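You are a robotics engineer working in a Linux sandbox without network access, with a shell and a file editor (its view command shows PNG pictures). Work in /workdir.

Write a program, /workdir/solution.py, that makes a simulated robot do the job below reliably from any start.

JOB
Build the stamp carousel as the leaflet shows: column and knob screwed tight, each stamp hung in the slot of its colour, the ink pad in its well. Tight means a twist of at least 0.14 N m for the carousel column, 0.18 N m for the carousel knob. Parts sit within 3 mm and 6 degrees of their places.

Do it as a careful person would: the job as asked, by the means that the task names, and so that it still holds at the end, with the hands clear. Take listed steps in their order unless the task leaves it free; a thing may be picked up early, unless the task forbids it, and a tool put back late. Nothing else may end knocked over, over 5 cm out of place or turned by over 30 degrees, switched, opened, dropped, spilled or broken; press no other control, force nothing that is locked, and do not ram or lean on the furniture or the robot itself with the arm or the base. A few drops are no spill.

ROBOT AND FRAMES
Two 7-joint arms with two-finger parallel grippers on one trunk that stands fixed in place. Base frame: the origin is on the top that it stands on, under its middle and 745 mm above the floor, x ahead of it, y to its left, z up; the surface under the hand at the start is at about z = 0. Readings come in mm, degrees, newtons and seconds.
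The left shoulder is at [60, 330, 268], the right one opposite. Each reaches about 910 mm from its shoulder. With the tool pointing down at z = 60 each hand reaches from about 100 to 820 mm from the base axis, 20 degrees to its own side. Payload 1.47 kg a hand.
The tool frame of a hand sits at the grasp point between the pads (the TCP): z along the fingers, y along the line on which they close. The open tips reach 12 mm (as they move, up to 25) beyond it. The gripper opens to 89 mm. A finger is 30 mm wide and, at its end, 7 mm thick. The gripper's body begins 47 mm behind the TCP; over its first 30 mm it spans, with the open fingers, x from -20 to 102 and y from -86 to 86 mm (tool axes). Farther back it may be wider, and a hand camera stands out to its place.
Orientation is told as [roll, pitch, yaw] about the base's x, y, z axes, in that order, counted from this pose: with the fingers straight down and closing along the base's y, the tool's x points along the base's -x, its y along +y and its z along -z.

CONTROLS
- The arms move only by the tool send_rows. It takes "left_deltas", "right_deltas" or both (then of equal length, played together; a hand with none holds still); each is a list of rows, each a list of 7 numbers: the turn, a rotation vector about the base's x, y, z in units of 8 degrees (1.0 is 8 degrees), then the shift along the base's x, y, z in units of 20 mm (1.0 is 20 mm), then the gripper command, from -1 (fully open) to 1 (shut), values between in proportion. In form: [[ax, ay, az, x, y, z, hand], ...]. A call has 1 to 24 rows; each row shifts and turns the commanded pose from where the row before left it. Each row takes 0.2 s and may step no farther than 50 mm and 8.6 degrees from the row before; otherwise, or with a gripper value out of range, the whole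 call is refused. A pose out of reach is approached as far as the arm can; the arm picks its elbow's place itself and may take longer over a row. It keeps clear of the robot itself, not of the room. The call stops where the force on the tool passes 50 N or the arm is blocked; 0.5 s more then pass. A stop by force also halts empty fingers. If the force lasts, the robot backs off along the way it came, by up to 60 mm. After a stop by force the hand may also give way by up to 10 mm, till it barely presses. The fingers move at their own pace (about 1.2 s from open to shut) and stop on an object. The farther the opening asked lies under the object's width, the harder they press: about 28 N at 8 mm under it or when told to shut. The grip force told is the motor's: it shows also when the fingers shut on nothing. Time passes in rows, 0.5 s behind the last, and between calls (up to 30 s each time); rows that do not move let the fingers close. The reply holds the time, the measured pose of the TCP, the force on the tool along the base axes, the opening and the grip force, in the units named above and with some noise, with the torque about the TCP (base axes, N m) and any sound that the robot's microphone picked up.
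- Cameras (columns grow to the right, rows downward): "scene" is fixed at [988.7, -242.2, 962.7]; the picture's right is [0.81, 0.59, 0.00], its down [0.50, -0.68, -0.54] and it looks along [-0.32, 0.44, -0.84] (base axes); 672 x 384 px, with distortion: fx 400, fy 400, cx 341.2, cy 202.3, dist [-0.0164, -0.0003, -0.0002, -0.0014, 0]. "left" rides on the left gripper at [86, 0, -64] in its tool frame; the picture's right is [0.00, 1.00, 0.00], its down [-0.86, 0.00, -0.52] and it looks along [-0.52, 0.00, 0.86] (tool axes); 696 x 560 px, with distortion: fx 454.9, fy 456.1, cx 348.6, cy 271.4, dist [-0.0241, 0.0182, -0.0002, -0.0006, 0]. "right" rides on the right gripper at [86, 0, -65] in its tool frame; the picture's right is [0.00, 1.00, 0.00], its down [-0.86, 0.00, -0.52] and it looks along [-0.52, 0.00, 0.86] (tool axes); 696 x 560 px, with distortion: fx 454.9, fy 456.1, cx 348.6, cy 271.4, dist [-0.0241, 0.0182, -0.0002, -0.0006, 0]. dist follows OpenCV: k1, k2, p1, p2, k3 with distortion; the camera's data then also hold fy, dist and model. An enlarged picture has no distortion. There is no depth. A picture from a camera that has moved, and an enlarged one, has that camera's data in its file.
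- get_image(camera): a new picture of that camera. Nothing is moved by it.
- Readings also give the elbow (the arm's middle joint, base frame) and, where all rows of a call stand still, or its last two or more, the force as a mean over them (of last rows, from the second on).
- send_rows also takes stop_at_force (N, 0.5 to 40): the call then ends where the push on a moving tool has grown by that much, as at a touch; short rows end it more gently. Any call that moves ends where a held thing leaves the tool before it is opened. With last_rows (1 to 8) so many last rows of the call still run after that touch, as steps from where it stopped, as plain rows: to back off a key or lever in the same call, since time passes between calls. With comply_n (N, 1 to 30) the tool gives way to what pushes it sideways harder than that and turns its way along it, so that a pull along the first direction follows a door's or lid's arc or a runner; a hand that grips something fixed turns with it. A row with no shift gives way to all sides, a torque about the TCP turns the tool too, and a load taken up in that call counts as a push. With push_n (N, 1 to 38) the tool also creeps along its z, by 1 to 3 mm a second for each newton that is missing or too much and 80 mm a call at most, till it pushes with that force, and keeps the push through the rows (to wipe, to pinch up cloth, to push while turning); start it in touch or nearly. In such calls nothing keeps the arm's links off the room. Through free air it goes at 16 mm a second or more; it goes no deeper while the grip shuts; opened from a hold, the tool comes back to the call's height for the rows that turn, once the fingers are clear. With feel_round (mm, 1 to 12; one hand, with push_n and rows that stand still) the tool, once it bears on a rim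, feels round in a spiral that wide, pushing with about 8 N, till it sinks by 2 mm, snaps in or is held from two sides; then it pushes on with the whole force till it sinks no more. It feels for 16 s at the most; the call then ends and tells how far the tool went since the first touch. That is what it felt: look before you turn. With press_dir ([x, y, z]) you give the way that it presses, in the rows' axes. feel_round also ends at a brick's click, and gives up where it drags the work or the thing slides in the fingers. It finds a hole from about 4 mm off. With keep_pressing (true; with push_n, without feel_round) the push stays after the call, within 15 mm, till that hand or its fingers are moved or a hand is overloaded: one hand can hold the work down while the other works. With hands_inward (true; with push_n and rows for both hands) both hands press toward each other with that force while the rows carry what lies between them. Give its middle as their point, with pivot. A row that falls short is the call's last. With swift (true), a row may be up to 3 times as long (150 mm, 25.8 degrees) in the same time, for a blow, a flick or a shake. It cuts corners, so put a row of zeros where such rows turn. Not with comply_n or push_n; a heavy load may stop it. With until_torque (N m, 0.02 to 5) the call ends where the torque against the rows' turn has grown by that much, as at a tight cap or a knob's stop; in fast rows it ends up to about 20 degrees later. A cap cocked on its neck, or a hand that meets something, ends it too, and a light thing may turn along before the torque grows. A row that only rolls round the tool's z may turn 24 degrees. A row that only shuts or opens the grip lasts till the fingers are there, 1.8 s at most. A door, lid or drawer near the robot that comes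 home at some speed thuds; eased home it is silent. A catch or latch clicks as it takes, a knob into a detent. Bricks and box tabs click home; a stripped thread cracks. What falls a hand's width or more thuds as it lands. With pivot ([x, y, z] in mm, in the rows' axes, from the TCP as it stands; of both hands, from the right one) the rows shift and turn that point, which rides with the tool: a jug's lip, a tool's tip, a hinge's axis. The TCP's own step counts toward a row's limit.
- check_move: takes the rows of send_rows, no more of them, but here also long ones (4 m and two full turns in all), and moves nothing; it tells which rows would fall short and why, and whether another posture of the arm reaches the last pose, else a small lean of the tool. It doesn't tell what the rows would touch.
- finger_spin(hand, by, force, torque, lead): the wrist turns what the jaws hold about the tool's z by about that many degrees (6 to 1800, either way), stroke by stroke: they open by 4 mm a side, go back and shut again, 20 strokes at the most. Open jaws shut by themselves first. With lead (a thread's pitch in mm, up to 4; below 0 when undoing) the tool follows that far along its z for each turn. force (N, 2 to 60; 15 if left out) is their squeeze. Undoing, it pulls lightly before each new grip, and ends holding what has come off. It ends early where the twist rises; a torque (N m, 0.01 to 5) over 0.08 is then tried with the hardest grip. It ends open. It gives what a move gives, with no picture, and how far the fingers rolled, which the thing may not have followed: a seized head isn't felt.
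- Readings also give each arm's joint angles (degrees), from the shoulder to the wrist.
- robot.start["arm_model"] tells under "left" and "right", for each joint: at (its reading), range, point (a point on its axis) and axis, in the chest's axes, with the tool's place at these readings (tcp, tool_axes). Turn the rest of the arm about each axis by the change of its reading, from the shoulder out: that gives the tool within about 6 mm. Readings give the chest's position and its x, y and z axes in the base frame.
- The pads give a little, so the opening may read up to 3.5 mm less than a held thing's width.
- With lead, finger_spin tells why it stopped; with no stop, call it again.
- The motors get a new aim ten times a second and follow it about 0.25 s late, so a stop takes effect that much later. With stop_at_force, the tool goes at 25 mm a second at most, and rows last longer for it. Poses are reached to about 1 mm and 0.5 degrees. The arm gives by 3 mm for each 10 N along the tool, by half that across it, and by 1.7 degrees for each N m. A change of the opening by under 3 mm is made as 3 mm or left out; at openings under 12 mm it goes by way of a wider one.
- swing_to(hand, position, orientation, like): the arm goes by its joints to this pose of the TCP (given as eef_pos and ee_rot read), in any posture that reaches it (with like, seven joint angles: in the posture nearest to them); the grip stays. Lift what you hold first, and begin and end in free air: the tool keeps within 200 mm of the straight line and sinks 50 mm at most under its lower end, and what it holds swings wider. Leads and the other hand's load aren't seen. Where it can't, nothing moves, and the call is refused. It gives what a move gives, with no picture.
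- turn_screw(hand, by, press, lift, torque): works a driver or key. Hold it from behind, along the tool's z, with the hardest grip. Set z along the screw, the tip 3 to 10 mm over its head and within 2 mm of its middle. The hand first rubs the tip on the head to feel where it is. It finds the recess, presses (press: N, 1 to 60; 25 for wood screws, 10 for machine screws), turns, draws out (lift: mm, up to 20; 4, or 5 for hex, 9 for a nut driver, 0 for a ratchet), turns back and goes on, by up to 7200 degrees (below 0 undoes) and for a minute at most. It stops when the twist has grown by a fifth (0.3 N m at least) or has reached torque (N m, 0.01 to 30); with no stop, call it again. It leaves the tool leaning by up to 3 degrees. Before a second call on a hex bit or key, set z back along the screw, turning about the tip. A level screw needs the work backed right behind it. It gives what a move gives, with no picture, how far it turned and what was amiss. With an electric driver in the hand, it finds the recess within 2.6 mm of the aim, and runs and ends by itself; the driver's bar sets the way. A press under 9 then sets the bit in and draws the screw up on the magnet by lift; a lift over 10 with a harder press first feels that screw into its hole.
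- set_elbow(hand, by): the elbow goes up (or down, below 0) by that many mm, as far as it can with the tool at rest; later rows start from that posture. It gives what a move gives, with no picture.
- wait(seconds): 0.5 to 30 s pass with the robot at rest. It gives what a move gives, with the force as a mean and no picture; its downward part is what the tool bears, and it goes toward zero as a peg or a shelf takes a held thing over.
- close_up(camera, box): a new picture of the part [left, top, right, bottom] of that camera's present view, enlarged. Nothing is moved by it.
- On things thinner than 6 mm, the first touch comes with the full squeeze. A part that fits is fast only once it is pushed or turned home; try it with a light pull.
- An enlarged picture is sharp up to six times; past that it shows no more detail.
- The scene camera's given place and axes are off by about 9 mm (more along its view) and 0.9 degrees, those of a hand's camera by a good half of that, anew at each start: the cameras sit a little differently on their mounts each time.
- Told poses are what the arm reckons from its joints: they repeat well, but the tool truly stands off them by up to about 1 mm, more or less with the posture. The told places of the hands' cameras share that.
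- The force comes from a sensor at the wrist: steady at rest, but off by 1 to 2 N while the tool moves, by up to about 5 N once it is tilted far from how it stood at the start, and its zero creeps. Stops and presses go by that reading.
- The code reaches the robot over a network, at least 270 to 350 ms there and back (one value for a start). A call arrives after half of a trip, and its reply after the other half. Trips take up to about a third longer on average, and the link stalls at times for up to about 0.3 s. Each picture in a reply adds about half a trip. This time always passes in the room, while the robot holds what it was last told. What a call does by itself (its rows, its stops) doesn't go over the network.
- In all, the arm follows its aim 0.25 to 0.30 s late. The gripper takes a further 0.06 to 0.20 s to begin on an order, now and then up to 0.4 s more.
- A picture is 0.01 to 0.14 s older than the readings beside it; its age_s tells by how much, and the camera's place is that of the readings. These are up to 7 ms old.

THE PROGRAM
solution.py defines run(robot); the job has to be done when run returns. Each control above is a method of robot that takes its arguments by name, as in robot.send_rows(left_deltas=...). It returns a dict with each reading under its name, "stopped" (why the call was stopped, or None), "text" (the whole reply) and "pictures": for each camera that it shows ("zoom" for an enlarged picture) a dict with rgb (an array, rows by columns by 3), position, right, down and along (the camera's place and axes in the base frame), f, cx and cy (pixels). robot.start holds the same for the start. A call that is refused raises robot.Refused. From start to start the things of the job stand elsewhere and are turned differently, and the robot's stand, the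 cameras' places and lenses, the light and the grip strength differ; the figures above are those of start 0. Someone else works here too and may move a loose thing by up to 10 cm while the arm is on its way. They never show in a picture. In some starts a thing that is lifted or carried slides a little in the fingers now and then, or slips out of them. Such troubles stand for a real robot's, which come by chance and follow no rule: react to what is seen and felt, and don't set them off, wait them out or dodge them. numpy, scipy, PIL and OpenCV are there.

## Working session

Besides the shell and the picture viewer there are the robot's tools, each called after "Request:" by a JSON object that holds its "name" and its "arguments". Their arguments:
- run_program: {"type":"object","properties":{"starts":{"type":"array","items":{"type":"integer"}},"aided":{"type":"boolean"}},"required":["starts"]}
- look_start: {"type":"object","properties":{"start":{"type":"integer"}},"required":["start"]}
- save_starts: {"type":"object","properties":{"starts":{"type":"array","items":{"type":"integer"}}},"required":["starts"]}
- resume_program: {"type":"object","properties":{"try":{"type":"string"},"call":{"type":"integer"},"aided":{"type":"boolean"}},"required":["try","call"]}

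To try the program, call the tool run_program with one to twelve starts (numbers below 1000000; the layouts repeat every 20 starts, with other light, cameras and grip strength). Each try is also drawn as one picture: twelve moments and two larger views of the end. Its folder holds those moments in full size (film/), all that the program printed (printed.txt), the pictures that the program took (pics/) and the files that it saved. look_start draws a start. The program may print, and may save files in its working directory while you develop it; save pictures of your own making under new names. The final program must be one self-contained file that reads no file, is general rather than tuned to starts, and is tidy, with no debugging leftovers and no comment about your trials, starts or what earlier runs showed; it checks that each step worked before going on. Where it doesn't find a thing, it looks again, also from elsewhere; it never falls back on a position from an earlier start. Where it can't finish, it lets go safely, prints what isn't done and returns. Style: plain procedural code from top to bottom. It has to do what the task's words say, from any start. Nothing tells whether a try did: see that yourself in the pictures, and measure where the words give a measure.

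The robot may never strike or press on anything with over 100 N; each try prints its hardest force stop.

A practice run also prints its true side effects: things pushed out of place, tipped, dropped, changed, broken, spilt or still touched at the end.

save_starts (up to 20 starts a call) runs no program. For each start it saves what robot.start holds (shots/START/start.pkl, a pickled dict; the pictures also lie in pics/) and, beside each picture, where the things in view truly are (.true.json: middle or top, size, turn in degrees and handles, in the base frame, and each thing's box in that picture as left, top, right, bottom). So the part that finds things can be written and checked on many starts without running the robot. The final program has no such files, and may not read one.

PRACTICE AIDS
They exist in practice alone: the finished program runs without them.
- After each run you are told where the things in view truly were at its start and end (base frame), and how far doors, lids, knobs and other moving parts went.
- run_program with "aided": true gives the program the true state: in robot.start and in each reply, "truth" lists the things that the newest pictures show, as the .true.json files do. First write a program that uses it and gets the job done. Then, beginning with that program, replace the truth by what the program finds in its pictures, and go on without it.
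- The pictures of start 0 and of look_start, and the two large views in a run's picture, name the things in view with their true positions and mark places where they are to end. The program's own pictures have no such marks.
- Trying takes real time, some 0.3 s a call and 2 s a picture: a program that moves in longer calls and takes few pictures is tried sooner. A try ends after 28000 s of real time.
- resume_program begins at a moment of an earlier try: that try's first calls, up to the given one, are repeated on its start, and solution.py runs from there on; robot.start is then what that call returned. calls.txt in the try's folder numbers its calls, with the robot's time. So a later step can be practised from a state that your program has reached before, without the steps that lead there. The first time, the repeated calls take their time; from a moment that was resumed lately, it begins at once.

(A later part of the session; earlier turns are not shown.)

```bash
cd /workdir && cat dev/p3.py dev/p4.py
```

```text
# ---------------------------------------------------------------- colours

# Hue from, hue to, least and greatest saturation, least and greatest brightness.
SHADES = {
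    "red": (-10, 11, 0.58, 1, 50, 999), "orange": (12, 31, 0.72, 1, 70, 999),
    "yellow": (37, 58, 0.72, 1, 70, 999), "green": (100, 150, 0.42, 1, 35, 999),
    "teal": (158, 198, 0.47, 1, 35, 999), "blue": (206, 248, 0.42, 1, 20, 999),
    "purple": (252, 298, 0.38, 1, 35, 999), "pink": (318, 356, 0.28, 0.7, 75, 999),
    "brass": (20, 54, 0.7, 1, 45, 999), "steel": (0, 360, 0, 0.26, 70, 999),
    "wood": (16, 42, 0.3, 0.85, 40, 999), "slate": (44, 260, 0, 0.42, 10, 85),
    "cream": (22, 52, 0.12, 0.5, 55, 999), "paper": (0, 360, 0, 0.32, 90, 999),
}
# What a thing is first seen by: a shade, where that is on it, its least and greatest length, and least width.
MARKS = {
    "base": [("slate", (0, 0, BASE_TOP), 235, 330, 94)],
    "column": [("steel", (0, 0, 110), 4, 45, 1.6), ("steel", (0, 0, 49.6), 8, 30, 3.2),
               ("steel", (0, 0, 51), 80, 135, 8), ("steel", (0, 0, 58), 80, 135, 8)],
    "ring": [("brass", (0, 0, 4), 22, 48, 8.8)],
    "wheel": [("teal", (0, 33, PLATE_TOP), 18, 45, 7.2), ("pink", (-23, -23, PLATE_TOP), 18, 45, 7.2)],
    "sleeve": [("brass", (0, 0, 8), 15, 45, 6)],
    "dish": [("hole", (0, 0, 4), 3, 11, 1.2)],
    "knob": [("brass", (0, 0, 23), 20, 65, 8)],
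    "stamp": [(None, (0, 0, 49), 15, 50, 6)],
    "pad": [("blue", (0, 0, PAD_TOP), 45, 95, 18), ("blue", (0, 0, 3), 70, 105, 28),
            ("blue", (-25, 0, 7), 68, 100, 8), ("blue", (-8, 0, 3), 68, 110, 18)],
}
# How things rest, as (tilt, height of what they rest on): as laid out, and after a fall.
USUAL_RESTS = {"base": [(0, 0)], "ring": [(0, 6), (0, 17)], "dish": [(0, 0), (0, 8)]}
OTHER_RESTS = {"column": [(90, 4), (90, 16)], "sleeve": [(90, 8), (0, 18)], "pad": [(180, 4), (90, 4), (0, 18), (180, 18)],
               "dish": [(11, 0), (0, 18), (180, 4), (180, 18), (90, 4)],
               "knob": [(180, 4), (180, 18), (70, 6), (94, 6), (0, 18)],
               "stamp": [(94, 6), (94, 18), (47, 2), (0, 18), (180, 8)]}
SURE_SCORES = {"stamp": 0.5, "column": 0.55, "knob": 0.95}  # below these, the other ways to rest are tried too
LEVELS = (0.0, BOARD_TOP, 17.3)  # what things rest on: the table, a board, the ring's supports or the base
CLUTTER_TOP = 32.0  # the height allowed for at the edge of whatever else stands on the table
GRID = np.moveaxis(np.mgrid[220.0:830.0:2.0, -400.0:880.0:2.0], 0, -1)  # the table within reach


def shade_mask(view, shade):
    """The pixels of a shade; a hole is whatever is small and much darker than what lies round it."""
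    if "shades" not in view:
        hsv = cv2.cvtColor(cv2.GaussianBlur(view["rgb"].astype(np.float32) / GRADES, (0, 0), 0.8), cv2.COLOR_RGB2HSV)
        masks = {"hole": hsv[..., 2] < 0.72 * cv2.morphologyEx(hsv[..., 2], cv2.MORPH_CLOSE, np.ones((19, 19)))}
        for name, bounds in SHADES.items():
            least, most = np.array(bounds, float).reshape(3, 2).T
            masks[name] = cv2.inRange(hsv, least, most) | cv2.inRange(hsv, least + [360, 0, 0], most + [360, 0, 0])
        view["shades"] = {name: np.packbits(mask, axis=1) for name, mask in masks.items()}
    return np.unpackbits(view["shades"][shade], axis=1, count=view["rgb"].shape[1])


def painted_parts(thing, view):
    """The thing's parts of a sure shade, as (shade, convex pieces)."""
    kind = thing["kind"]
    if kind == "base":
        return [("slate", [prism(rectangle(0, BASE_HALF), 0, BASE_TOP)])]
    if kind == "pad":
        label, tin = prism(rectangle(0, LABEL_HALF), PAD_TOP, PAD_TOP), prism(rectangle(0, TIN_HALF), 0, LID_RIM)
        return [("blue", [label if unit(view["place"] - thing["pos"]) @ thing["rot"][:, 2] > 0.45 else tin])]
    if kind == "wheel":
        return [(colour, [prism(wheel_patch(slot), PLATE_TOP, PLATE_TOP)]) for slot, colour in enumerate(COLOURS)]
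    if kind == "stamp":
        return [(thing["name"].split()[0], pieces(kind)[-1:])]
    return [({"column": "steel", "dish": "cream"}.get(kind, "brass"), pieces(kind))]


def silhouette(view, thing, convex_pieces):
    mask = np.zeros(view["rgb"].shape[:2], np.uint8)
    place, axes = camera_of(view)
    for corners in convex_pieces:
        corners = thing["pos"] + corners @ thing["rot"].T
        corners = corners[(corners - place) @ axes[2] > 15.0]
        if len(corners):
            cv2.fillConvexPoly(mask, cv2.convexHull((project(view, corners) * 4).astype(np.int32)), 1, shift=2)
    return mask


def grown(mask, pixels):
    return cv2.dilate(mask, np.ones((2 * int(pixels) + 1,) * 2, np.uint8))


def colour_match(thing, view):
    """How well the thing's painted parts fill patches of their shade (1 at best)."""
    scores = []
    for shade, convex_pieces in painted_parts(thing, view):
        inside = silhouette(view, thing, convex_pieces)
        left, top, width, height = cv2.boundingRect(inside)
        rim = int(4.0 / pixel_size(view, thing["pos"])) + 1
        box = np.s_[max(top - rim, 0):top + height + rim, max(left - rim, 0):left + width + rim]
        inside, seen = inside[box], shade_mask(view, shade)[box]
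        around = grown(inside, rim) - inside
        if shade == "steel" and tilt_of(thing) < 45.0:  # upright steel mirrors the table
            scores.append(0.75 - 0.75 * (seen & around).sum() / (1.0 + around.sum()))
        else:
            scores.append((inside & seen).sum() / (1.0 + inside.sum() + (seen & around).sum()))
    return float(np.mean(scores))


# ---------------------------------------------------------------- finding things

def from_above(view, image, height):
    """The image as it falls on the table's grid at this height."""
    pixels = project(view, np.dstack([GRID, np.full(GRID.shape[:2], height)]))
    return cv2.remap(image, pixels.astype(np.float32), None, cv2.INTER_LINEAR)


def covered(view, names):
    """The pixels that the fingers and the named things take up."""
    pos, rot = view["tool"]
    mask = silhouette(view, {"pos": pos, "rot": rot},
                      [prism(rectangle(middle[:2], half[:2]), middle[2] - half[2], middle[2] + half[2])
                       for middle, half in zip(*hand_boxes(view["opening"]))][:8])
    for name in names:
        mask |= silhouette(view, things[name], pieces(things[name]["kind"]))
    return grown(mask, 3)


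def sightings(view, shade, shortest, longest, narrowest, height, taken):
    """Patches of a shade and size outside the taken pixels, as (pixel, bearing of the long side)."""
    mask = cv2.morphologyEx(shade_mask(view, shade) & (1 - taken), cv2.MORPH_CLOSE, np.ones((3, 3)))
    mask = cv2.morphologyEx(mask, cv2.MORPH_OPEN, np.ones((3, 3) if longest < 200 else (9, 9)))
    found = []
    for contour in cv2.findContours(mask, cv2.RETR_EXTERNAL, cv2.CHAIN_APPROX_SIMPLE)[0]:
        outline = np.array([point_at_height(view, p[0], height)[:2] for p in cv2.convexHull(contour)])
        middle, sides, angle = cv2.minAreaRect(outline.astype(np.float32))
        if shortest <= max(sides) <= longest and min(sides) > narrowest:
            found.append((project(view, np.array([*middle, height])), angle + 90.0 * (sides[1] > sides[0])))
    return found


def all_rests(name):
    return USUAL_RESTS.get(name, [(0, 4)]) + OTHER_RESTS.get(name.split()[-1], [])


def on_open_table(point):
    """Whether a point is on the table's grid and not behind the leaflet's lower edge."""
    if "leaflet" in things:
        ahead, across, _ = (point - things["leaflet"]["pos"]) @ things["leaflet"]["rot"]
        if ahead < -8.0 and abs(across) < LEAFLET_HALF:
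            return False
    return (GRID[0, 0] < point[:2]).all() and (point[:2] < GRID[-1, -1]).all()


def guesses(name, view, rests):
    """For each patch in the view, the poses at rest in which the thing would explain it."""
    kind = name.split()[-1]
    taken = covered(view, [other for other in others_than(name) if kind != "column" or other == "leaflet"])
    for shade, mark, *size in MARKS[kind]:
        for pixel, angle in sightings(view, shade or name.split()[0], *size, mark[2] if size[0] < 80 else BASE_TOP, taken):
            if not on_open_table(point_at_height(view, pixel, 15.0)):
                continue
            all_round = angle + np.arange(0, 360, 15)
            level_yaws = {"base": [angle, angle + 180], "pad": [angle + 90], "wheel": all_round}.get(kind, [0])
            if name == "base" and name in things:  # a push does not turn it end for end
                level_yaws = [yaw for yaw in level_yaws if heading(yaw) @ things[name]["rot"][:, 0] >= 0.0]
            group = []
            for tilt, ground in rests:
                for yaw in all_round if tilt % 180 else level_yaws:
                    rot = turn(UP * yaw) @ turn([0, tilt, 0])
                    height = ground - lowest(new_thing(name, np.zeros(3), rot)) + (rot @ mark)[2]
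                    group.append(new_thing(name, point_at_height(view, pixel, height) - rot @ mark, rot))
            if group:
                yield group


def shows(view, thing):
    """Whether the view holds the whole thing, with little in front of it."""
    corners = corners_of(thing)
    if not in_picture(view, project(view, corners)).all() or hidden_by_fingers(view, corners).mean() > 0.2:
        return False
    inside = silhouette(view, thing, pieces(thing["kind"]))
    return (inside & covered(view, others_than(thing["name"]))).sum() < 0.3 * inside.sum()


def others_than(name):
    """The things whose places are sure and that may hide this one."""
    return [other for other in things if name != "base" and other not in (name, "base", *state["doubtful"])]


def may_lean(thing):
    return thing["kind"] in ("wheel", "dish", "pad") or 15.0 < tilt_of(thing) < 165.0


def fit_flat(thing, views, reaches, spread, **options):
    """Fits a thing that can only slide and turn on what it stands on."""
    return fit(thing, views, reaches, (spread, spread, 1e-3), (1e-3, 1e-3, spread / 4.0), **options)


def settle(thing, views, reaches, rise=4.0, lean=None):
    """Fits a thing that rests on the table or a board; returns it with a score (1 at best)."""
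    lean = lean or (6.0 if may_lean(thing) else 0.4)
    if thing["kind"] == "base":  # a camera that is not yet calibrated misjudges its height and tilt
        thing, match = fit(dict(thing, pos=flat(thing["pos"])), views, (20, 12, 6, 3, 1.5), (20, 20, 12), (0.7, 0.7, 5))
        thing = new_thing("base", flat(thing["pos"]), turn(UP * bearing(thing["rot"][:, 0])))
    else:
        thing, match = fit(thing, views, reaches, (6, 6, rise), (lean, lean, 8))
    if lowest(thing) < -1.5:
        sight = middle_of(thing) - camera_of(views[0])[0]
        thing = moved(thing, -sight * lowest(thing) / sight[2])
        thing, match = fit(thing, views, reaches[-2:], (6, 6, 0.05), (lean, lean, 8))
    if thing["kind"] != "base":
        match *= on_open_table(middle_of(thing)) * min(
            in_picture(views[0], project(views[0], corners_of(thing))).mean() / 0.75, 1.0)
    afloat = max(lowest(thing) - BASE_TOP - 3.0, 0.0)
    askew = abs(tilt_of(thing) - resting_tilt(thing))
    tint = np.mean([colour_match(thing, view) for view in views])
    return thing, match * (0.25 + tint) - 0.05 * afloat - 0.005 * askew


def by_score(result):
    return result[1]


def resting_tilt(thing):
    return min((tilt for tilt, _ in all_rests(thing["name"])), key=lambda tilt: abs(tilt - tilt_of(thing)))


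def grounded(thing, view, expected):
    """The thing as it most likely rests: at its usual tilt, and moved along the line of sight onto a surface."""
    tilt, usual = tilt_of(thing), resting_tilt(thing)
    if abs(usual - tilt) < (25.0 if 60 < usual < 120 else 2.5):
        thing = moved(thing, turned=unit(np.cross(UP, thing["rot"][:, 2])) * (usual - tilt), about=middle_of(thing))
    height = (2.0 * lowest(thing) + expected) / 3.0 - 2.0 * (2.5 < tilt < 20.0)
    level = min(LEVELS, key=lambda level: abs(level - height))
    sight = middle_of(thing) - camera_of(view)[0]
    return moved(thing, sight * (level - lowest(thing)) / sight[2])


def polish(thing, views, reaches=(3, 1.5), rise=4.0, enough=0.75):
    """Settles the thing again from nearby poses, as long as that gives a better score."""
    expected, best, last = lowest(thing), settle(thing, views, reaches, rise), -1.0
    while last + 0.03 < best[1] < enough:
        thing, last = best
        mark = thing["pos"] + thing["rot"] @ MARKS[thing["kind"]][0][1]
        sight = unit(mark - camera_of(views[0])[0])
        starts = [moved(thing, by=sight * rise * step) for step in (-2.2, -1.1, 1.1, 2.2) if rise > 1.0]
        if may_lean(thing):
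            starts += [moved(thing, turned=axis * 7.0, about=mark) for axis in (*np.eye(3), *-np.eye(3))]
        best = max([best] + [settle(start, views, reaches, rise) for start in starts], key=by_score)
    if rise > 1.0:
        thing, score = settle(grounded(best[0], views[0], expected), views, reaches[-2:], 1e-3, 1e-3)
        if score > best[1] - 0.15:
            return thing, max(score, best[1])
    return best


def best_pose(name, views, rests):
    """The pose of this thing that the views bear out best, with its score."""
    rough = []
    for view in views:
        for group in guesses(name, view, rests):
            tints = [colour_match(guess, view) for guess in group]
            group = [settle(guess, [view], (4, 2.5), 0.1) for guess, tint in zip(group, tints)
                     if tint > max(0.3, max(tints) - 0.25)]
            rough += [(*polish(thing, [view], rise=0.1, enough=0.6), view)
                      for thing, score in sorted(group, key=by_score)[-3:] if score > 0.2]
    best = (None, 0.0)
    for thing, score, view in sorted(rough, key=by_score, reverse=True)[:4]:
        if score > best[1] - 0.1:
            near = [view] + sorted((v for v in views if v is not view and shows(v, thing)),
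                                   key=lambda v: pixel_size(v, thing["pos"]))[:2]
            thing, score = polish(thing, near, enough=0.9)
            astray = max(np.linalg.norm(thing["pos"] - things.get(name, thing)["pos"]) - 150.0, 0.0)
            refuted = sum(np.linalg.norm(thing["pos"] - pos) < 20.0 for pos in state["refuted"].get(name, []))
            best = max(best, (thing, score - min(astray / 2000.0, 0.1) - 0.12 * refuted), key=by_score)
    return best


def accept(thing, score=1.0):
    """Takes a newly found pose as true; what is built on the base goes with the base."""
    note("found", thing, score, against_truth(thing))  #DBG
    if thing["name"] == "base":
        for name in state["placed"]:
            things[name] = in_room(relative(things[name], things["base"]["pos"], things["base"]["rot"]),
                                   thing["pos"], thing["rot"])
    things[thing["name"]] = thing
    state["doubtful"].discard(thing["name"])


def find(names, views, least=0.4):
    """Finds these things in the views, the clearest first; returns the names of those not found."""
    found = {}
    for name in names:
        found[name] = best_pose(name, views, USUAL_RESTS.get(name, [(0, 4)]))
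        if found[name][1] > SURE_SCORES.get(name.split()[-1], 0.7):
            accept(*found.pop(name))
    for name in found:
        rests = OTHER_RESTS.get(name.split()[-1], [])
        thing, score = best_pose(name, views, rests)
        found[name] = max(found[name], (thing, score - 0.05), key=by_score)
    while found and max(found.values(), key=by_score)[1] > least:
        name = max(found, key=lambda name: found[name][1])
        accept(*found.pop(name))
        for other, (thing, _) in found.items():
            if thing and np.linalg.norm(middle_of(thing) - middle_of(things[name])) < 20.0:
                found[other] = best_pose(other, views, all_rests(other))
    if found: note("not found", list(found.items()))  #DBG
    return list(found)


def find_leaflet(views):
    """Finds the leaflet by its lower edge, where its paper meets the table."""
    seen, paper = 1e-3, 0.0
    for view in views:
        free = 1 - covered(view, things)
        seen = seen + from_above(view, free.astype(np.float32), 0.0)
        paper = paper + from_above(view, (free & shade_mask(view, "paper")).astype(np.float32), 0.0)
    best = (0.3, None)
    for yaw in range(-30, 31, 2):
        ahead, across = np.einsum("ij,ikl->jkl", turn(UP * yaw)[:2, :2], np.mgrid[-130:131:2, -220:221:2])
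        kernel = (np.abs(ahead) < 12.0) * (np.abs(across) < LEAFLET_HALF) * -np.sign(ahead)
        answer = cv2.filter2D(paper / seen, -1, kernel / (kernel > 0).sum(), borderType=cv2.BORDER_CONSTANT)
        if answer.max() > best[0]:
            best = (answer.max(), new_thing("leaflet", [*GRID.reshape(-1, 2)[answer.argmax()], 0.0], turn(UP * yaw)))
    if best[1]:
        things["leaflet"], match = fit(best[1], views, (12, 6, 3, 1.5), (5, 15, 0.01), (0.01, 0.01, 2))
        note("leaflet", best, things["leaflet"], match)  #DBG


# ---------------------------------------------------------------- the table's map

def map_ground(view):
    """Adds to the map where the view shows the table, where that is bare, and where it has a step."""
    free = (1 - covered(view, things)).astype(np.float32)
    level = cv2.GaussianBlur(np.log(view["rgb"].sum(2, np.float32) / GRADES + 30.0), (0, 0), 1.3)
    slope = np.hypot(cv2.Sobel(level, -1, 1, 0), cv2.Sobel(level, -1, 0, 1)) / 8.0
    wood = free * shade_mask(view, "wood")
    state["ground"] = state["ground"] + np.dstack([
        from_above(view, free, CLUTTER_TOP - 8.0), from_above(view, wood, CLUTTER_TOP - 8.0),
        from_above(view, wood, BOARD_TOP), from_above(view, wood * np.minimum(slope, 0.03), BOARD_TOP)])


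def review(view):
    """Checks that the loose things in the view are where they were, and seeks those that are not."""
    for name, thing in things.items():
        if name not in ("base", "leaflet", *state["placed"]) and shows(view, thing):
            if polish(thing, [view], enough=0.4)[1] < 0.36:
                note("doubt", thing, polish(thing, [view], enough=0.4), against_truth(thing))  #DBG
                state["doubtful"].add(name)
    find(sorted(state["doubtful"] - {"base"}), [view], least=0.5)
    map_ground(view)


# ---------------------------------------------------------------- room to move

IMPOSSIBLE = 100.0
MARGINS = (2, 5, 9, 15, 30)
CROWDING = np.array([IMPOSSIBLE, 3.0, 1.5, 0.6, 0.2])  # the cost of coming within each margin
MOST_STOOP = {"left": 57.0, "right": 66.0}  # the left upper arm has to pass over the leaflet
PARKED = {"left": np.array([500.0, 480.0, 300.0]), "right": np.array([380.0, -480.0, 300.0])}


def cells(points):
    index = np.clip(np.round((points[:, :2] - GRID[0, 0]) / 2.0), 0, np.array(GRID.shape[:2]) - 1)
    return tuple(index.astype(int).T)


def disc(radius):
    return cv2.getStructuringElement(cv2.MORPH_ELLIPSE, (2 * int(np.ceil(radius / 2.0)) + 1,) * 2)


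def tops_of(some_things):
    """How high these things stand over each cell of the grid."""
    tops = np.full(GRID.shape[:2], -50.0, np.float32)
    for thing in some_things:
        for corners in pieces(thing["kind"]):
            corners = thing["pos"] + corners @ thing["rot"].T
            outline = ((corners[:, :2] - GRID[0, 0])[:, ::-1] * 8).astype(np.int32)
            heights, layer = np.ceil(corners[:, 2]), np.full_like(tops, -50.0)
            for below, level in zip(np.unique(heights), np.unique(heights)[1:]):
                cv2.fillConvexPoly(layer, cv2.convexHull(outline[heights >= below]), float(level), shift=4)
            tops = np.maximum(tops, layer)
    return tops


def obstacles(without=()):
    """The heights of all that stands on the table, grown by each of the margins."""
    seen, bare = np.moveaxis(state["ground"], -1, 0)[:2]
    clutter = cv2.morphologyEx(((seen > 0.9) & (bare < 0.3)).astype(np.uint8), cv2.MORPH_OPEN, disc(4))
    clutter = cv2.morphologyEx(clutter, cv2.MORPH_CLOSE, disc(8))
    clutter &= tops_of(thing for name, thing in things.items() if name == "base") < 0.0
    tops = np.where(clutter, CLUTTER_TOP + 25.0 * cv2.erode(clutter, disc(40)), -50.0).astype(np.float32)
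    tops = np.maximum(tops, tops_of(thing for name, thing in things.items() if name not in without))
    return np.dstack([cv2.dilate(tops, disc(margin)) + margin for margin in MARGINS])


def roughness():
    """How uneven the table looks at each cell: board edges and pegs stand out."""
    wood, slope = np.moveaxis(state["ground"], -1, 0)[2:]
    return cv2.blur(np.where(wood > 0.9, slope / (wood + 1e-6), 0.035).astype(np.float32), (3, 3))


@functools.cache
def hand_points(opening):
    """Points on the fingers, and points just outside the rest of the hand, in the tool frame."""
    parts = [[], []]
    for index, (middle, half) in enumerate(zip(*hand_boxes(opening))):
        body = index not in (0, 1, 4, 5)
        steps = [np.linspace(-1, 1, 2 + int(2 * size / (11.0 if body else 5.5))) for size in half]
        lattice = np.stack(np.meshgrid(*steps), -1).reshape(-1, 3)
        parts[body].append(middle + lattice[np.abs(lattice).max(1) == 1.0] * (half + 3.0 * body))
    return [np.vstack(part) for part in parts]


def crowding(maps, pos, rot, opening, load=None):
    """How close the hand at this pose, and what it holds, comes to anything."""
    fingers, body = (pos + points @ rot.T for points in hand_points(round(opening)))
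    points = np.vstack([fingers, body] + ([corners_of(in_room(load, pos, rot))] if load else []))
    return CROWDING @ (maps[cells(points)] > points[:, 2:]).any(0) + IMPOSSIBLE * (body[:, 2].min() < BOARD_TOP + 4.0)


def strain(hand, pos, rot, maps):
    """How awkward a pose is for the arm."""
    arm = posture(hand, pos, rot)
    if not arm or not 18.0 < arm["bend"] < 135.0 or arm["stoop"] > MOST_STOOP[hand]:
        return IMPOSSIBLE
    forearm = np.linspace(arm["wrist"], arm["elbow"], 8)[:5]
    return (IMPOSSIBLE * (maps[cells(forearm)][:, -1] > forearm[:, 2] - 55.0).any()
            + (arm["roll"] / 140.0) ** 4 + 0.5 * max(abs(arm["roll"]) - 160.0, 0.0)
            + 0.25 * max(arm["stoop"] - 47.0, 0.0) + 0.1 * max(35.0 - arm["bend"], 0.0))


def pose_cost(hand, positions, rot, opening, maps, load=None):
    """The strain and crowding at the worst of these positions of the tool."""
    cost = max(strain(hand, pos, rot, maps) for pos in positions)
    return cost if cost >= IMPOSSIBLE else cost + max(crowding(maps, pos, rot, opening, load) for pos in positions)


def yaw_sweep(hand, pos, rot):
    """The turn about the plumb line that takes the tool to a pose within the wrist's range."""
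    roll = posture(hand, pos, rot)["roll"] - ROLL_SIGN[hand] * reading(hand, "joint angles")[6]
    return roll + wrap(yaw_and_lean(rot)[0] - yaw_and_lean(tool_pose(hand)[1])[0] - roll)


def route(hand, pos, rot, via):
    """The poses on the way to a pose; the tool turns between the two via points."""
    start, start_rot = tool_pose(hand)
    (yaw, lean), end_lean, sweep = yaw_and_lean(start_rot), yaw_and_lean(rot)[1], yaw_sweep(hand, pos, rot)
    turning = abs(sweep) + np.linalg.norm(end_lean - lean)
    corners = np.column_stack([[start, *via, pos], [0.0, 0.0, 1.0, 1.0]])
    poses = []
    for a, b in zip(corners, corners[1:]):
        count = int(np.ceil(max(np.linalg.norm((b - a)[:3]) / 38.0, (b - a)[3] * turning / 8.0)))
        for *point, share in [*np.linspace(a, b, count + 1)[1:], b][:2 * count]:
            poses.append((np.array(point), tool_rot(yaw + share * sweep, lean + share * (end_lean - lean))))
    return poses or [(pos, rot)]


def drawn_in(hand, point, height, radius):
    """The point, raised to at least this height and brought within this radius of the shoulder."""
    out = flat(point - SHOULDER[hand])
    return flat(point) - unit(out) * max(np.linalg.norm(out) - radius, 0.0) + UP * max(point[2], height)


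def travel(hand, pos, rot):
    """Takes the hand to a pose by the clearest way, with the other hand out of the way."""
    other = "right" if hand == "left" else "left"
    if other in state["at work"]:
        state["at work"].discard(other)
        park(other)
    if not posture(hand, pos, rot):
        raise Trouble(f"the {hand} arm cannot reach there")
    raise_elbow(hand)
    maps, load = obstacles(), state["held"] if state["held"] and state["held"]["hand"] == hand else None
    maps[..., -1] = np.maximum(maps[..., -1], 90.0)
    opening = max(reading(hand, "opening"), state["jaws"][hand])
    ways = {}
    for height in (0.0, 160.0, 210.0, 260.0, 310.0):
        for radius in (900.0, 620.0, 540.0):
            via = [drawn_in(hand, point, height, radius) for point in (tool_pose(hand)[0], pos)]
            key = tuple(np.round(np.concatenate(via)))
            if key not in ways:
                poses = route(hand, pos, rot, via)
                ways[key] = poses, sum(0.02 + crowding(maps, *pose, opening, load)
                                       + 5.0 * (strain(hand, *pose, maps) >= IMPOSSIBLE) for pose in poses)
    poses, cost = min(ways.values(), key=by_score)
    if cost > 4: note("  way", cost, len(poses))  #DBG
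    if cost > IMPOSSIBLE + 3.0 * crowding(maps, *tool_pose(hand), opening, load):
        raise Trouble(f"the {hand} arm has no clear way")
    state["at work"].add(hand)
    follow(hand, poses)


def park(hand):
    travel(hand, PARKED[hand], tool_rot(bearing(PARKED[hand] - SHOULDER[hand]) - 180.0))
    state["at work"].discard(hand)
```

```bash
cd /workdir && cat dev/p6.py
```

```text
# ---------------------------------------------------------------- the parts' places

# The stack in the leaflet's order: height of each part's seat, and where it first comes to bear.
STACK = {"column": (18.0, 23.0), "ring": (68.0, 68.0), "wheel": (76.0, 76.0),
         "sleeve": (104.0, 104.0), "dish": (121.0, 121.0), "knob": (125.0, 131.0)}
STAMPS = [f"{colour} stamp" for colour in COLOURS]
COLUMN_TOP, WELL_FLOOR = 137.0, 12.0
LEEWAYS = {"column": 6.0, "knob": 3.0, "pad": 3.5}  # less than it stands high when it bears on a rim
HANG_DEPTH, ENTRY_RADIUS, ENTRY_RISE = 33.0, 97.0, 11.0  # a stamp's foot is this far below the wheel
THREADS = {"column": (1.25, 0.14), "knob": (1.0, 0.18)}  # pitch, and the twist that counts as tight
STROKE, LAST_TURN = 280.0, {"column": 48.0, "knob": 100.0}  # how far the wrist turns in one grip


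def place_of(name):
    """The part as it is to end."""
    base = things["base"]
    if name in STAMPS:
        wheel, rot = things["wheel"], turn(UP * 45.0 * STAMPS.index(name))
        pos = wheel["pos"] + wheel["rot"] @ rot[:, 0] * HANG_RADIUS - UP * HANG_DEPTH
        return new_thing(name, pos, turn(UP * bearing(wheel["rot"] @ rot[:, 0])))
    spot = [*WELL, WELL_FLOOR] if name == "pad" else [*STUD, STACK[name][0]]
    return new_thing(name, base["pos"] + base["rot"] @ spot, base["rot"])


def way_in(place):
    """Where a part hovers, and any other points that it passes, on the way to its place."""
    if place["kind"] == "stamp":
        entry = place["pos"] + place["rot"][:, 0] * (ENTRY_RADIUS - HANG_RADIUS) + UP * ENTRY_RISE
        return [entry + UP * 55.0, entry, place["pos"], place["pos"] + UP * LIFT]
    top = {"column": STUD_TOP, "pad": BASE_TOP}.get(place["name"], COLUMN_TOP)
    return [flat(place["pos"]) + UP * (top + 22.0), place["pos"]]


def placing_rots(held, place):
    """The tool's orientations in which the held part stands as its place needs."""
    up, yaw = held["rot"][:, 2], bearing(place["rot"][:, 0])
    if held["kind"] in ("wheel", "pad"):
        yaw -= bearing(levelled(up, 0.0) @ held["rot"][:, 0])
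    step = {"wheel": 360, "pad": 180, "stamp": 180}.get(held["kind"], 20)
    return [levelled(up, yaw + more) for more in range(0, 360, step)]


def plan_placing(held, place, maps):
    """The easiest orientation of the tool for putting the held part in its place, with its cost."""
    return min(((rot, pose_cost("left", [point - rot @ held["pos"] for point in way_in(place)], rot,
                                min(held["hold"][2] + SPARE, FULL_OPENING), maps))
                for rot in placing_rots(held, place)), key=by_score)


def obstacles_for(name):
    """The obstacles on a part's way in, without those that it is made to pass closely."""
    close = [] if name == "pad" else ["wheel", *STAMPS] if name in STAMPS else STACK
    return obstacles(without=[name, "base", *(other for other in state["placed"] if other in close)])


def plan_fetch(thing, most_cost):
    """A grasp with which the left hand can put the part straight into its place, if there is one."""
    leans = (0, -12, 12, -20, 20, -30, 30)
    if tilt_of(thing) > 25.0:  # a lying sleeve is too short to be stood up on the table
        leans = (-45, 45, -55, 55, -38, 38) if thing["kind"] == "sleeve" else ()
    place, maps, best, placing = place_of(thing["name"]), obstacles_for(thing["name"]), (None, most_cost), {}
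    for grasp in grasps(thing, ["left"], HOLDS[thing["kind"]][:1], leans):
        cost, key = grasp["cost"] + 0.08 * abs(abs(grasp["lean"]) - abs(leans[0])), grasp["lean"]
        if cost < best[1]:
            if key not in placing or thing["kind"] in ("wheel", "pad", "sleeve"):
                placing[key] = plan_placing(grasp["held"], place, maps)[1]
            best = min(best, (grasp, cost + placing[key]), key=by_score)
    return best[0]


def fetch(name):
    """Gets the part into the left hand, first bringing it nearer or standing it up if need be."""
    relays = 0
    for _ in range(10):
        thing = locate(name)
        direct = plan_fetch(thing, IMPOSSIBLE if relays else 8.0)
        grasp = direct or plan_relay(thing)
        if not grasp:
            grasp = direct = plan_fetch(thing, IMPOSSIBLE)
        if not grasp:
            state["doubtful"].add(name)
            raise Trouble(f"the hands cannot get at the {name}")
        note("plan", name, "direct" if direct else "relay", grasp["hand"], grasp["hold"], grasp["lean"], grasp["cost"], grasp["pos"], yaw_and_lean(grasp["rot"]))  #DBG
        grasp = approach(grasp)
        if grasp:
            grip(grasp)
            shift(grasp["hand"], UP * 30.0, 10.0)
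            held_thing()
            shift(grasp["hand"], UP * (LIFT - 30.0))
            held_thing()
            if direct:
                return
            relays += 1
            if relays > 2:
                state["bad spots"].append(thing["pos"])
            set_down()
    raise Trouble(f"the {name} could not be brought into the left hand")


# ---------------------------------------------------------------- putting parts in place

def built(but=None):
    return [things[name] for name in state["placed"] if name != but]


def check_base(view, blockers):
    base, match = fit_flat(things["base"], [view], (4, 2, 1), 4.0, blockers=blockers)
    note("base", base, match, base["pos"] - things["base"]["pos"])  #DBG
    if match < 0.4:
        state["doubtful"].add("base")
        raise Trouble("the base is not where it was")
    accept(base)


def check_column(view, blockers):
    """Measures where the column stands; where it is hidden, the base tells that."""
    column, match = fit(things["column"], [view], (2, 1, 0.5), (2, 2, 0.1), (0.1, 0.1, 3), blockers=blockers)
    note("column", column, match, column["pos"] - place_of("column")["pos"])  #DBG
    if match > 0.55:
        accept(moved(things["base"], flat(column["pos"] - place_of("column")["pos"])))
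    else:
        check_base(look("left"), [things["column"], *blockers])


def refit_wheel(wheel, view, blockers):
    """Measures how the wheel is turned and tilted, as it is free to do both."""
    return fit(wheel, [view], (4, 2, 0.8), (0.5, 0.5, 0.1), (0.7, 0.7, 4), blockers=blockers)


def find_slots():
    """Looks at the wheel on its column, and tells by the colours how it is turned."""
    seat = place_of("wheel")
    for roll in (0.0, 110.0, -110.0):
        view = look_from("left", *viewpoint("left", seat["pos"], roll, 190.0))
        turned = [moved(seat, turned=UP * yaw, about=seat["pos"]) for yaw in range(0, 360, 5)]
        wheel, match = refit_wheel(max(turned, key=lambda wheel: colour_match(wheel, view)), view, built("wheel"))
        note("slots", wheel, match, colour_match(wheel, view), against_truth(wheel))  #DBG
        if match > 0.55 and colour_match(wheel, view) > 0.2:
            turn_wheel_to(bearing(wheel["rot"][:, 0]))
            accept(wheel)
            return
    state["doubtful"].add("base")
    raise Trouble("the wheel is not where it was")


def sight_place(name):
    """Measures the held part and its place, in one picture if it can show both; returns the place."""
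    thing = held_thing()
    if name in STAMPS:
        view = look("left", (middle_of(thing) + on_axis(place_of(name), HANG_DEPTH)) / 2, 68.0)
    else:
        view = look("left", middle_of(thing) - UP * 12.0 * (name in STACK), size_of(thing) + 20.0)
    measure_held(view, built())
    if name in STAMPS:
        wheel, match = refit_wheel(things["wheel"], view, [held_thing(), *built("wheel")])
        note("wheel", wheel, match, against_truth(wheel))  #DBG
        if match > 0.6:
            accept(wheel)
    elif name in ("column", "pad"):
        check_base(look("left"), [held_thing(), *built()])
    elif name != "wheel":  # the wheel hides all that is under it
        check_column(view, [held_thing(), *built("column")])
    return place_of(name)


def hover_with(name):
    """Brings the held part over the start of its way in, measuring again until it is true to it."""
    place = place_of(name)
    for attempt in range(4):
        if not attempt or tilt_of(held_thing()) > 6.0:
            rot, cost = plan_placing(state["held"], place, obstacles_for(name))
            if cost >= IMPOSSIBLE:
                raise Trouble(f"the way to the {name}'s place is not free")
            travel("left", way_in(place)[0] - rot @ state["held"]["pos"], rot)
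        place = sight_place(name)
        if tilt_of(held_thing()) > 6.0:
            continue
        here, here_rot = tool_pose("left")
        rot = levelled(state["held"]["rot"][:, 2], yaw_and_lean(here_rot)[0])
        if state["held"]["kind"] in ("wheel", "pad", "stamp"):
            rot = min(placing_rots(state["held"], place), key=lambda option: np.linalg.norm(option - here_rot))
        pos = way_in(place)[0] - rot @ state["held"]["pos"]
        move("left", pos, rot, 6.0)
        if np.linalg.norm(flat(pos - here)) < 3.0 and np.linalg.norm(turn_vector(rot @ here_rot.T)) < 3.5:
            state["tried"].add(name)
            return place
    raise Trouble(f"the {name} does not line up with its place")


def lower_into_place(name):
    """Lowers the held part onto its seat, feeling for the hole, and lets go once it bears there."""
    hover_with(name)
    seat, leeway = WELL_FLOOR if name == "pad" else STACK[name][1], LEEWAYS.get(name, 7.0)
    for _ in range(4):
        touched = feel_along("left", UP * (seat - 6.0 - held_thing()["pos"][2]), enough=8.5)
        gap = held_thing()["pos"][2] - seat
        note("lowered", touched, gap, reading("left", "wrist_force"), against_truth(held_thing()))  #DBG
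        if gap < leeway:
            break
        if stand_still("left", 4, push_n=8, feel_round=3, press_dir=[0, 0, -1])["stopped"]:
            leeway = LEEWAYS.get(name, 7.0) + 1.5
    if gap >= leeway or not (touched or reading("left", "wrist_force")[2] > 3.0):
        state["doubtful"].add("base")
        raise Trouble(f"the {name} does not come to bear on its seat")
    let_go(12.0)


def turn_wheel_to(yaw):
    """Takes note that the wheel, with the stamps on it, now stands at this yaw."""
    hub, angle = things["wheel"]["pos"], yaw - bearing(things["wheel"]["rot"][:, 0])
    for name in ("wheel", *state["placed"].intersection(STAMPS)):
        things[name] = moved(things[name], turned=UP * angle, about=hub)


def straighten_wheel():
    """Turns the wheel back to the leaflet's position, by the held stamp in its slot."""
    stamp, hub = held_thing(), things["wheel"]["pos"]
    yaw = bearing(on_axis(stamp, 25.0) - hub) - 45.0 * STAMPS.index(stamp["name"])
    astray = wrap(bearing(things["base"]["rot"][:, 0]) - yaw)
    if 1.5 < abs(astray) < 25.0:
        turn_about("left", hub, astray)
    turn_wheel_to(bearing(on_axis(held_thing(), 25.0) - hub) - 45.0 * STAMPS.index(stamp["name"]))


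def hang(name):
    """Slides the held stamp's neck along its slot, and lowers it until it hangs by its head."""
    place = hover_with(name)
    if feel_along("left", way_in(place)[1] - held_thing()["pos"], force=5.0, step=5.0) > 2.0:
        raise Trouble(f"something is in the {name}'s way")
    short = feel_along("left", flat(place["pos"] - held_thing()["pos"]), force=5.0, step=3.0, enough=1.5)
    note("slid", short, held_thing(), place)  #DBG
    if short > 1.5:
        raise Trouble(f"the {name} does not go into its slot")
    straighten_wheel()
    touched = feel_along("left", UP * (place_of(name)["pos"][2] - 1.0 - held_thing()["pos"][2]), force=3.0, enough=4.0)
    note("hung", touched, held_thing(), place_of(name), reading("left", "wrist_force"))  #DBG
    let_go(7.0)


def leave_slot():
    """Takes a held stamp whose foot is under the wheel back out along its slot."""
    stamp, hub = held_thing(), things["wheel"]["pos"]
    out = flat(stamp["pos"] - hub)
    if stamp["pos"][2] < hub[2] and np.linalg.norm(out) < ENTRY_RADIUS:
        shift("left", UP * (hub[2] - HANG_DEPTH + ENTRY_RISE - stamp["pos"][2]), 4.0)
        shift("left", unit(out) * ENTRY_RADIUS - out, 5.0)


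def seen_in_place(name, view):
    """Whether the view shows the part in its place; a threaded one may still stand high."""
    place, blockers = place_of(name), built(name)
    heights = sorted(set(STACK[name])) if name in THREADS else [place["pos"][2]]
    thing, match = max((fit(moved(place, UP * (height - place["pos"][2])), [view], (3.5, 1.5, 0.6), 2, (2, 2, 4),
                            blockers=blockers) for height in heights), key=by_score)
    miss = np.hypot(np.linalg.norm(flat(thing["pos"] - place["pos"])),
                    thing["pos"][2] - np.clip(thing["pos"][2], heights[0], heights[-1]))
    note("in place?", thing, match, colour_match(thing, view), miss, thing["pos"] - place["pos"], against_truth(thing))  #DBG
    if match < 0.45 or colour_match(thing, view) < 0.25 or miss > 2.8 or tilt_of(thing) > 5.0:
        return False
    accept(thing if name in ("wheel", *STAMPS) else dict(place, pos=np.append(place["pos"][:2], thing["pos"][2])))
    return True


def is_in_place(name, hovering):
    """Looks at the part's place, from where the hand hovers and, failing that, from other sides."""
    place = place_of(name)
    point, half = middle_of(place), size_of(place) + 14.0
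    if hovering and seen_in_place(name, look("left", point, half)):
        return True
    for roll in (0.0, 100.0, -100.0):
        pos, yaw = viewpoint("left", point, roll, 230.0 - point[2])
        travel("left", pos, tool_rot(yaw))
        if seen_in_place(name, look("left", point, half)):
            return True
    return False


# ---------------------------------------------------------------- screwing

def twist_about(point):
    """The moment on the left tool about the plumb line through a point (N m)."""
    lever = (tool_pose("left")[0] - point) / 1000.0
    return (reading("left", "moment") + np.cross(lever, reading("left", "wrist_force")))[2]


def roll(angle, **options):
    count = 1 + int(abs(angle) / 22.0)
    step = -tool_pose("left")[1][:, 2] * angle / count
    return send("left", [(step, np.zeros(3))] * count, **options)


def reach_round(name, pos, rot, width):
    state["jaws"]["left"] = width + SPARE
    travel("left", pos - rot[:, 2] * HOVER, rot)
    if close_in("left", pos, rot, 60.0) > 3.0:
        raise Trouble(f"the fingers do not get round the {name}")


def pinch(name, width):
    if abs(set_jaws("left", max(width - 10.0, 0.0)) - width) > 4.0:
        raise Trouble(f"the {name} is not between the fingers")


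def run_in(name, angle):
    """Turns a threaded part down, stroke by stroke, by this angle or until it is snug; returns how far."""
    width, turned = HOLDS[name][0][2], 0.0
    pos = grasp_pose(place_of(name), HOLDS[name][0], heading(0.0), 0.0)[0]
    rot = tool_rot(bearing(pos - SHOULDER["left"]) - 180.0 + STROKE / 2)
    if np.linalg.norm(tool_pose("left")[0] - pos) > 5.0:
        reach_round(name, pos, rot, width)
    while turned < angle - 10.0:
        pinch(name, width)
        snug = roll(-min(angle - turned, STROKE), until_torque=0.15)["stopped"]
        set_jaws("left", width + 10.0)
        turned += yaw_sweep("left", pos, rot)
        note("stroke", turned, snug, tool_pose("left")[0] - pos, reading("left", "joint angles"), truth_of(name))  #DBG
        roll(yaw_sweep("left", pos, rot))
        if snug:
            move("left", pos, rot)
            break
    return turned


def reach_for_foot(width):
    """Brings the fingers round the column's foot, leaning so that the hand passes the shaft."""
    shift("left", UP * LIFT)
    point, maps = on_axis(place_of("column"), 18.0), obstacles(without=["base", "column"])
    rots = [turn(UP * yaw) @ tool_rot(0.0, (0.0, 30.0, 0.0)) for yaw in range(0, 360, 15)]
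    rot = min(rots, key=lambda rot: max(
        pose_cost("left", [point - option[:, 2] * back for back in (14.0, 14.0 + HOVER)], option, width + SPARE, maps)
        for option in (rot, turn(-UP * LAST_TURN["column"]) @ rot)))
    reach_round("column", point - rot[:, 2] * 14.0, rot, width)


def tighten(name):
    """Grips a part where it is widest and twists it in small steps; returns the twist reached."""
    axis, width = place_of(name)["pos"], 2 * max(tube[3] for tube in TUBES[name])
    if name == "column":
        reach_for_foot(width)
    stand_still("left", 3)
    rest, twists, reached = twist_about(axis), [0.0], 0.0
    pinch(name, width)
    while reached < THREADS[name][1] + 0.06 and len(twists) <= LAST_TURN[name] / 4.0:
        turn_about("left", axis, -4.0)
        twists.append(twist_about(axis) - rest)
        reached = max(reached, np.mean(twists[-2:]))
    set_jaws("left", width + SPARE)
    note("twists", np.array(twists) * 100, "rest", rest, twist_about(axis), truth_of(name))  #DBG
    shift("left", -tool_pose("left")[1][:, 2] * HOVER)
    return reached


def stands_high_by(name):
    """How far a threaded part stands over its seat, felt with the shut fingertips on its top."""
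    top = on_axis(place_of(name), TUBES[name][-1][1] + tip_length(0.0))
    state["jaws"]["left"] = 0.0
    travel("left", top + UP * 25.0, tool_rot(bearing(top - SHOULDER["left"]) - 180.0))
    set_jaws("left", 0.0)
    touched = feel_along("left", top - UP * 4.0 - tool_pose("left")[0], force=3.0, enough=6.5)
    height = tool_pose("left")[0][2] - top[2]
    note("top", name, touched, height, truth_of(name))  #DBG
    shift("left", UP * LIFT)
    if not touched:
        state["doubtful"].add("base")
        raise Trouble(f"the {name} is not felt in its place")
    return height


def screw_tight(name):
    """Runs a threaded part in, to just short of its thread's end, and tightens it."""
    (seat, start), (pitch, need) = STACK[name], THREADS[name]
    to_go, twist = 360.0 * (start - seat) / pitch - 25.0, 0.0
    for _ in range(8):
        to_go -= run_in(name, max(to_go, STROKE) if twist < need / 2 else 0.0)
        twist = tighten(name)
        if twist > need + 0.01:
            break
    if twist < need:
        raise Trouble(f"the {name} does not get tight")
    if stands_high_by(name) > 2.5:
        raise Trouble(f"the {name} is not screwed down")
    things[name] = place_of(name)
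```

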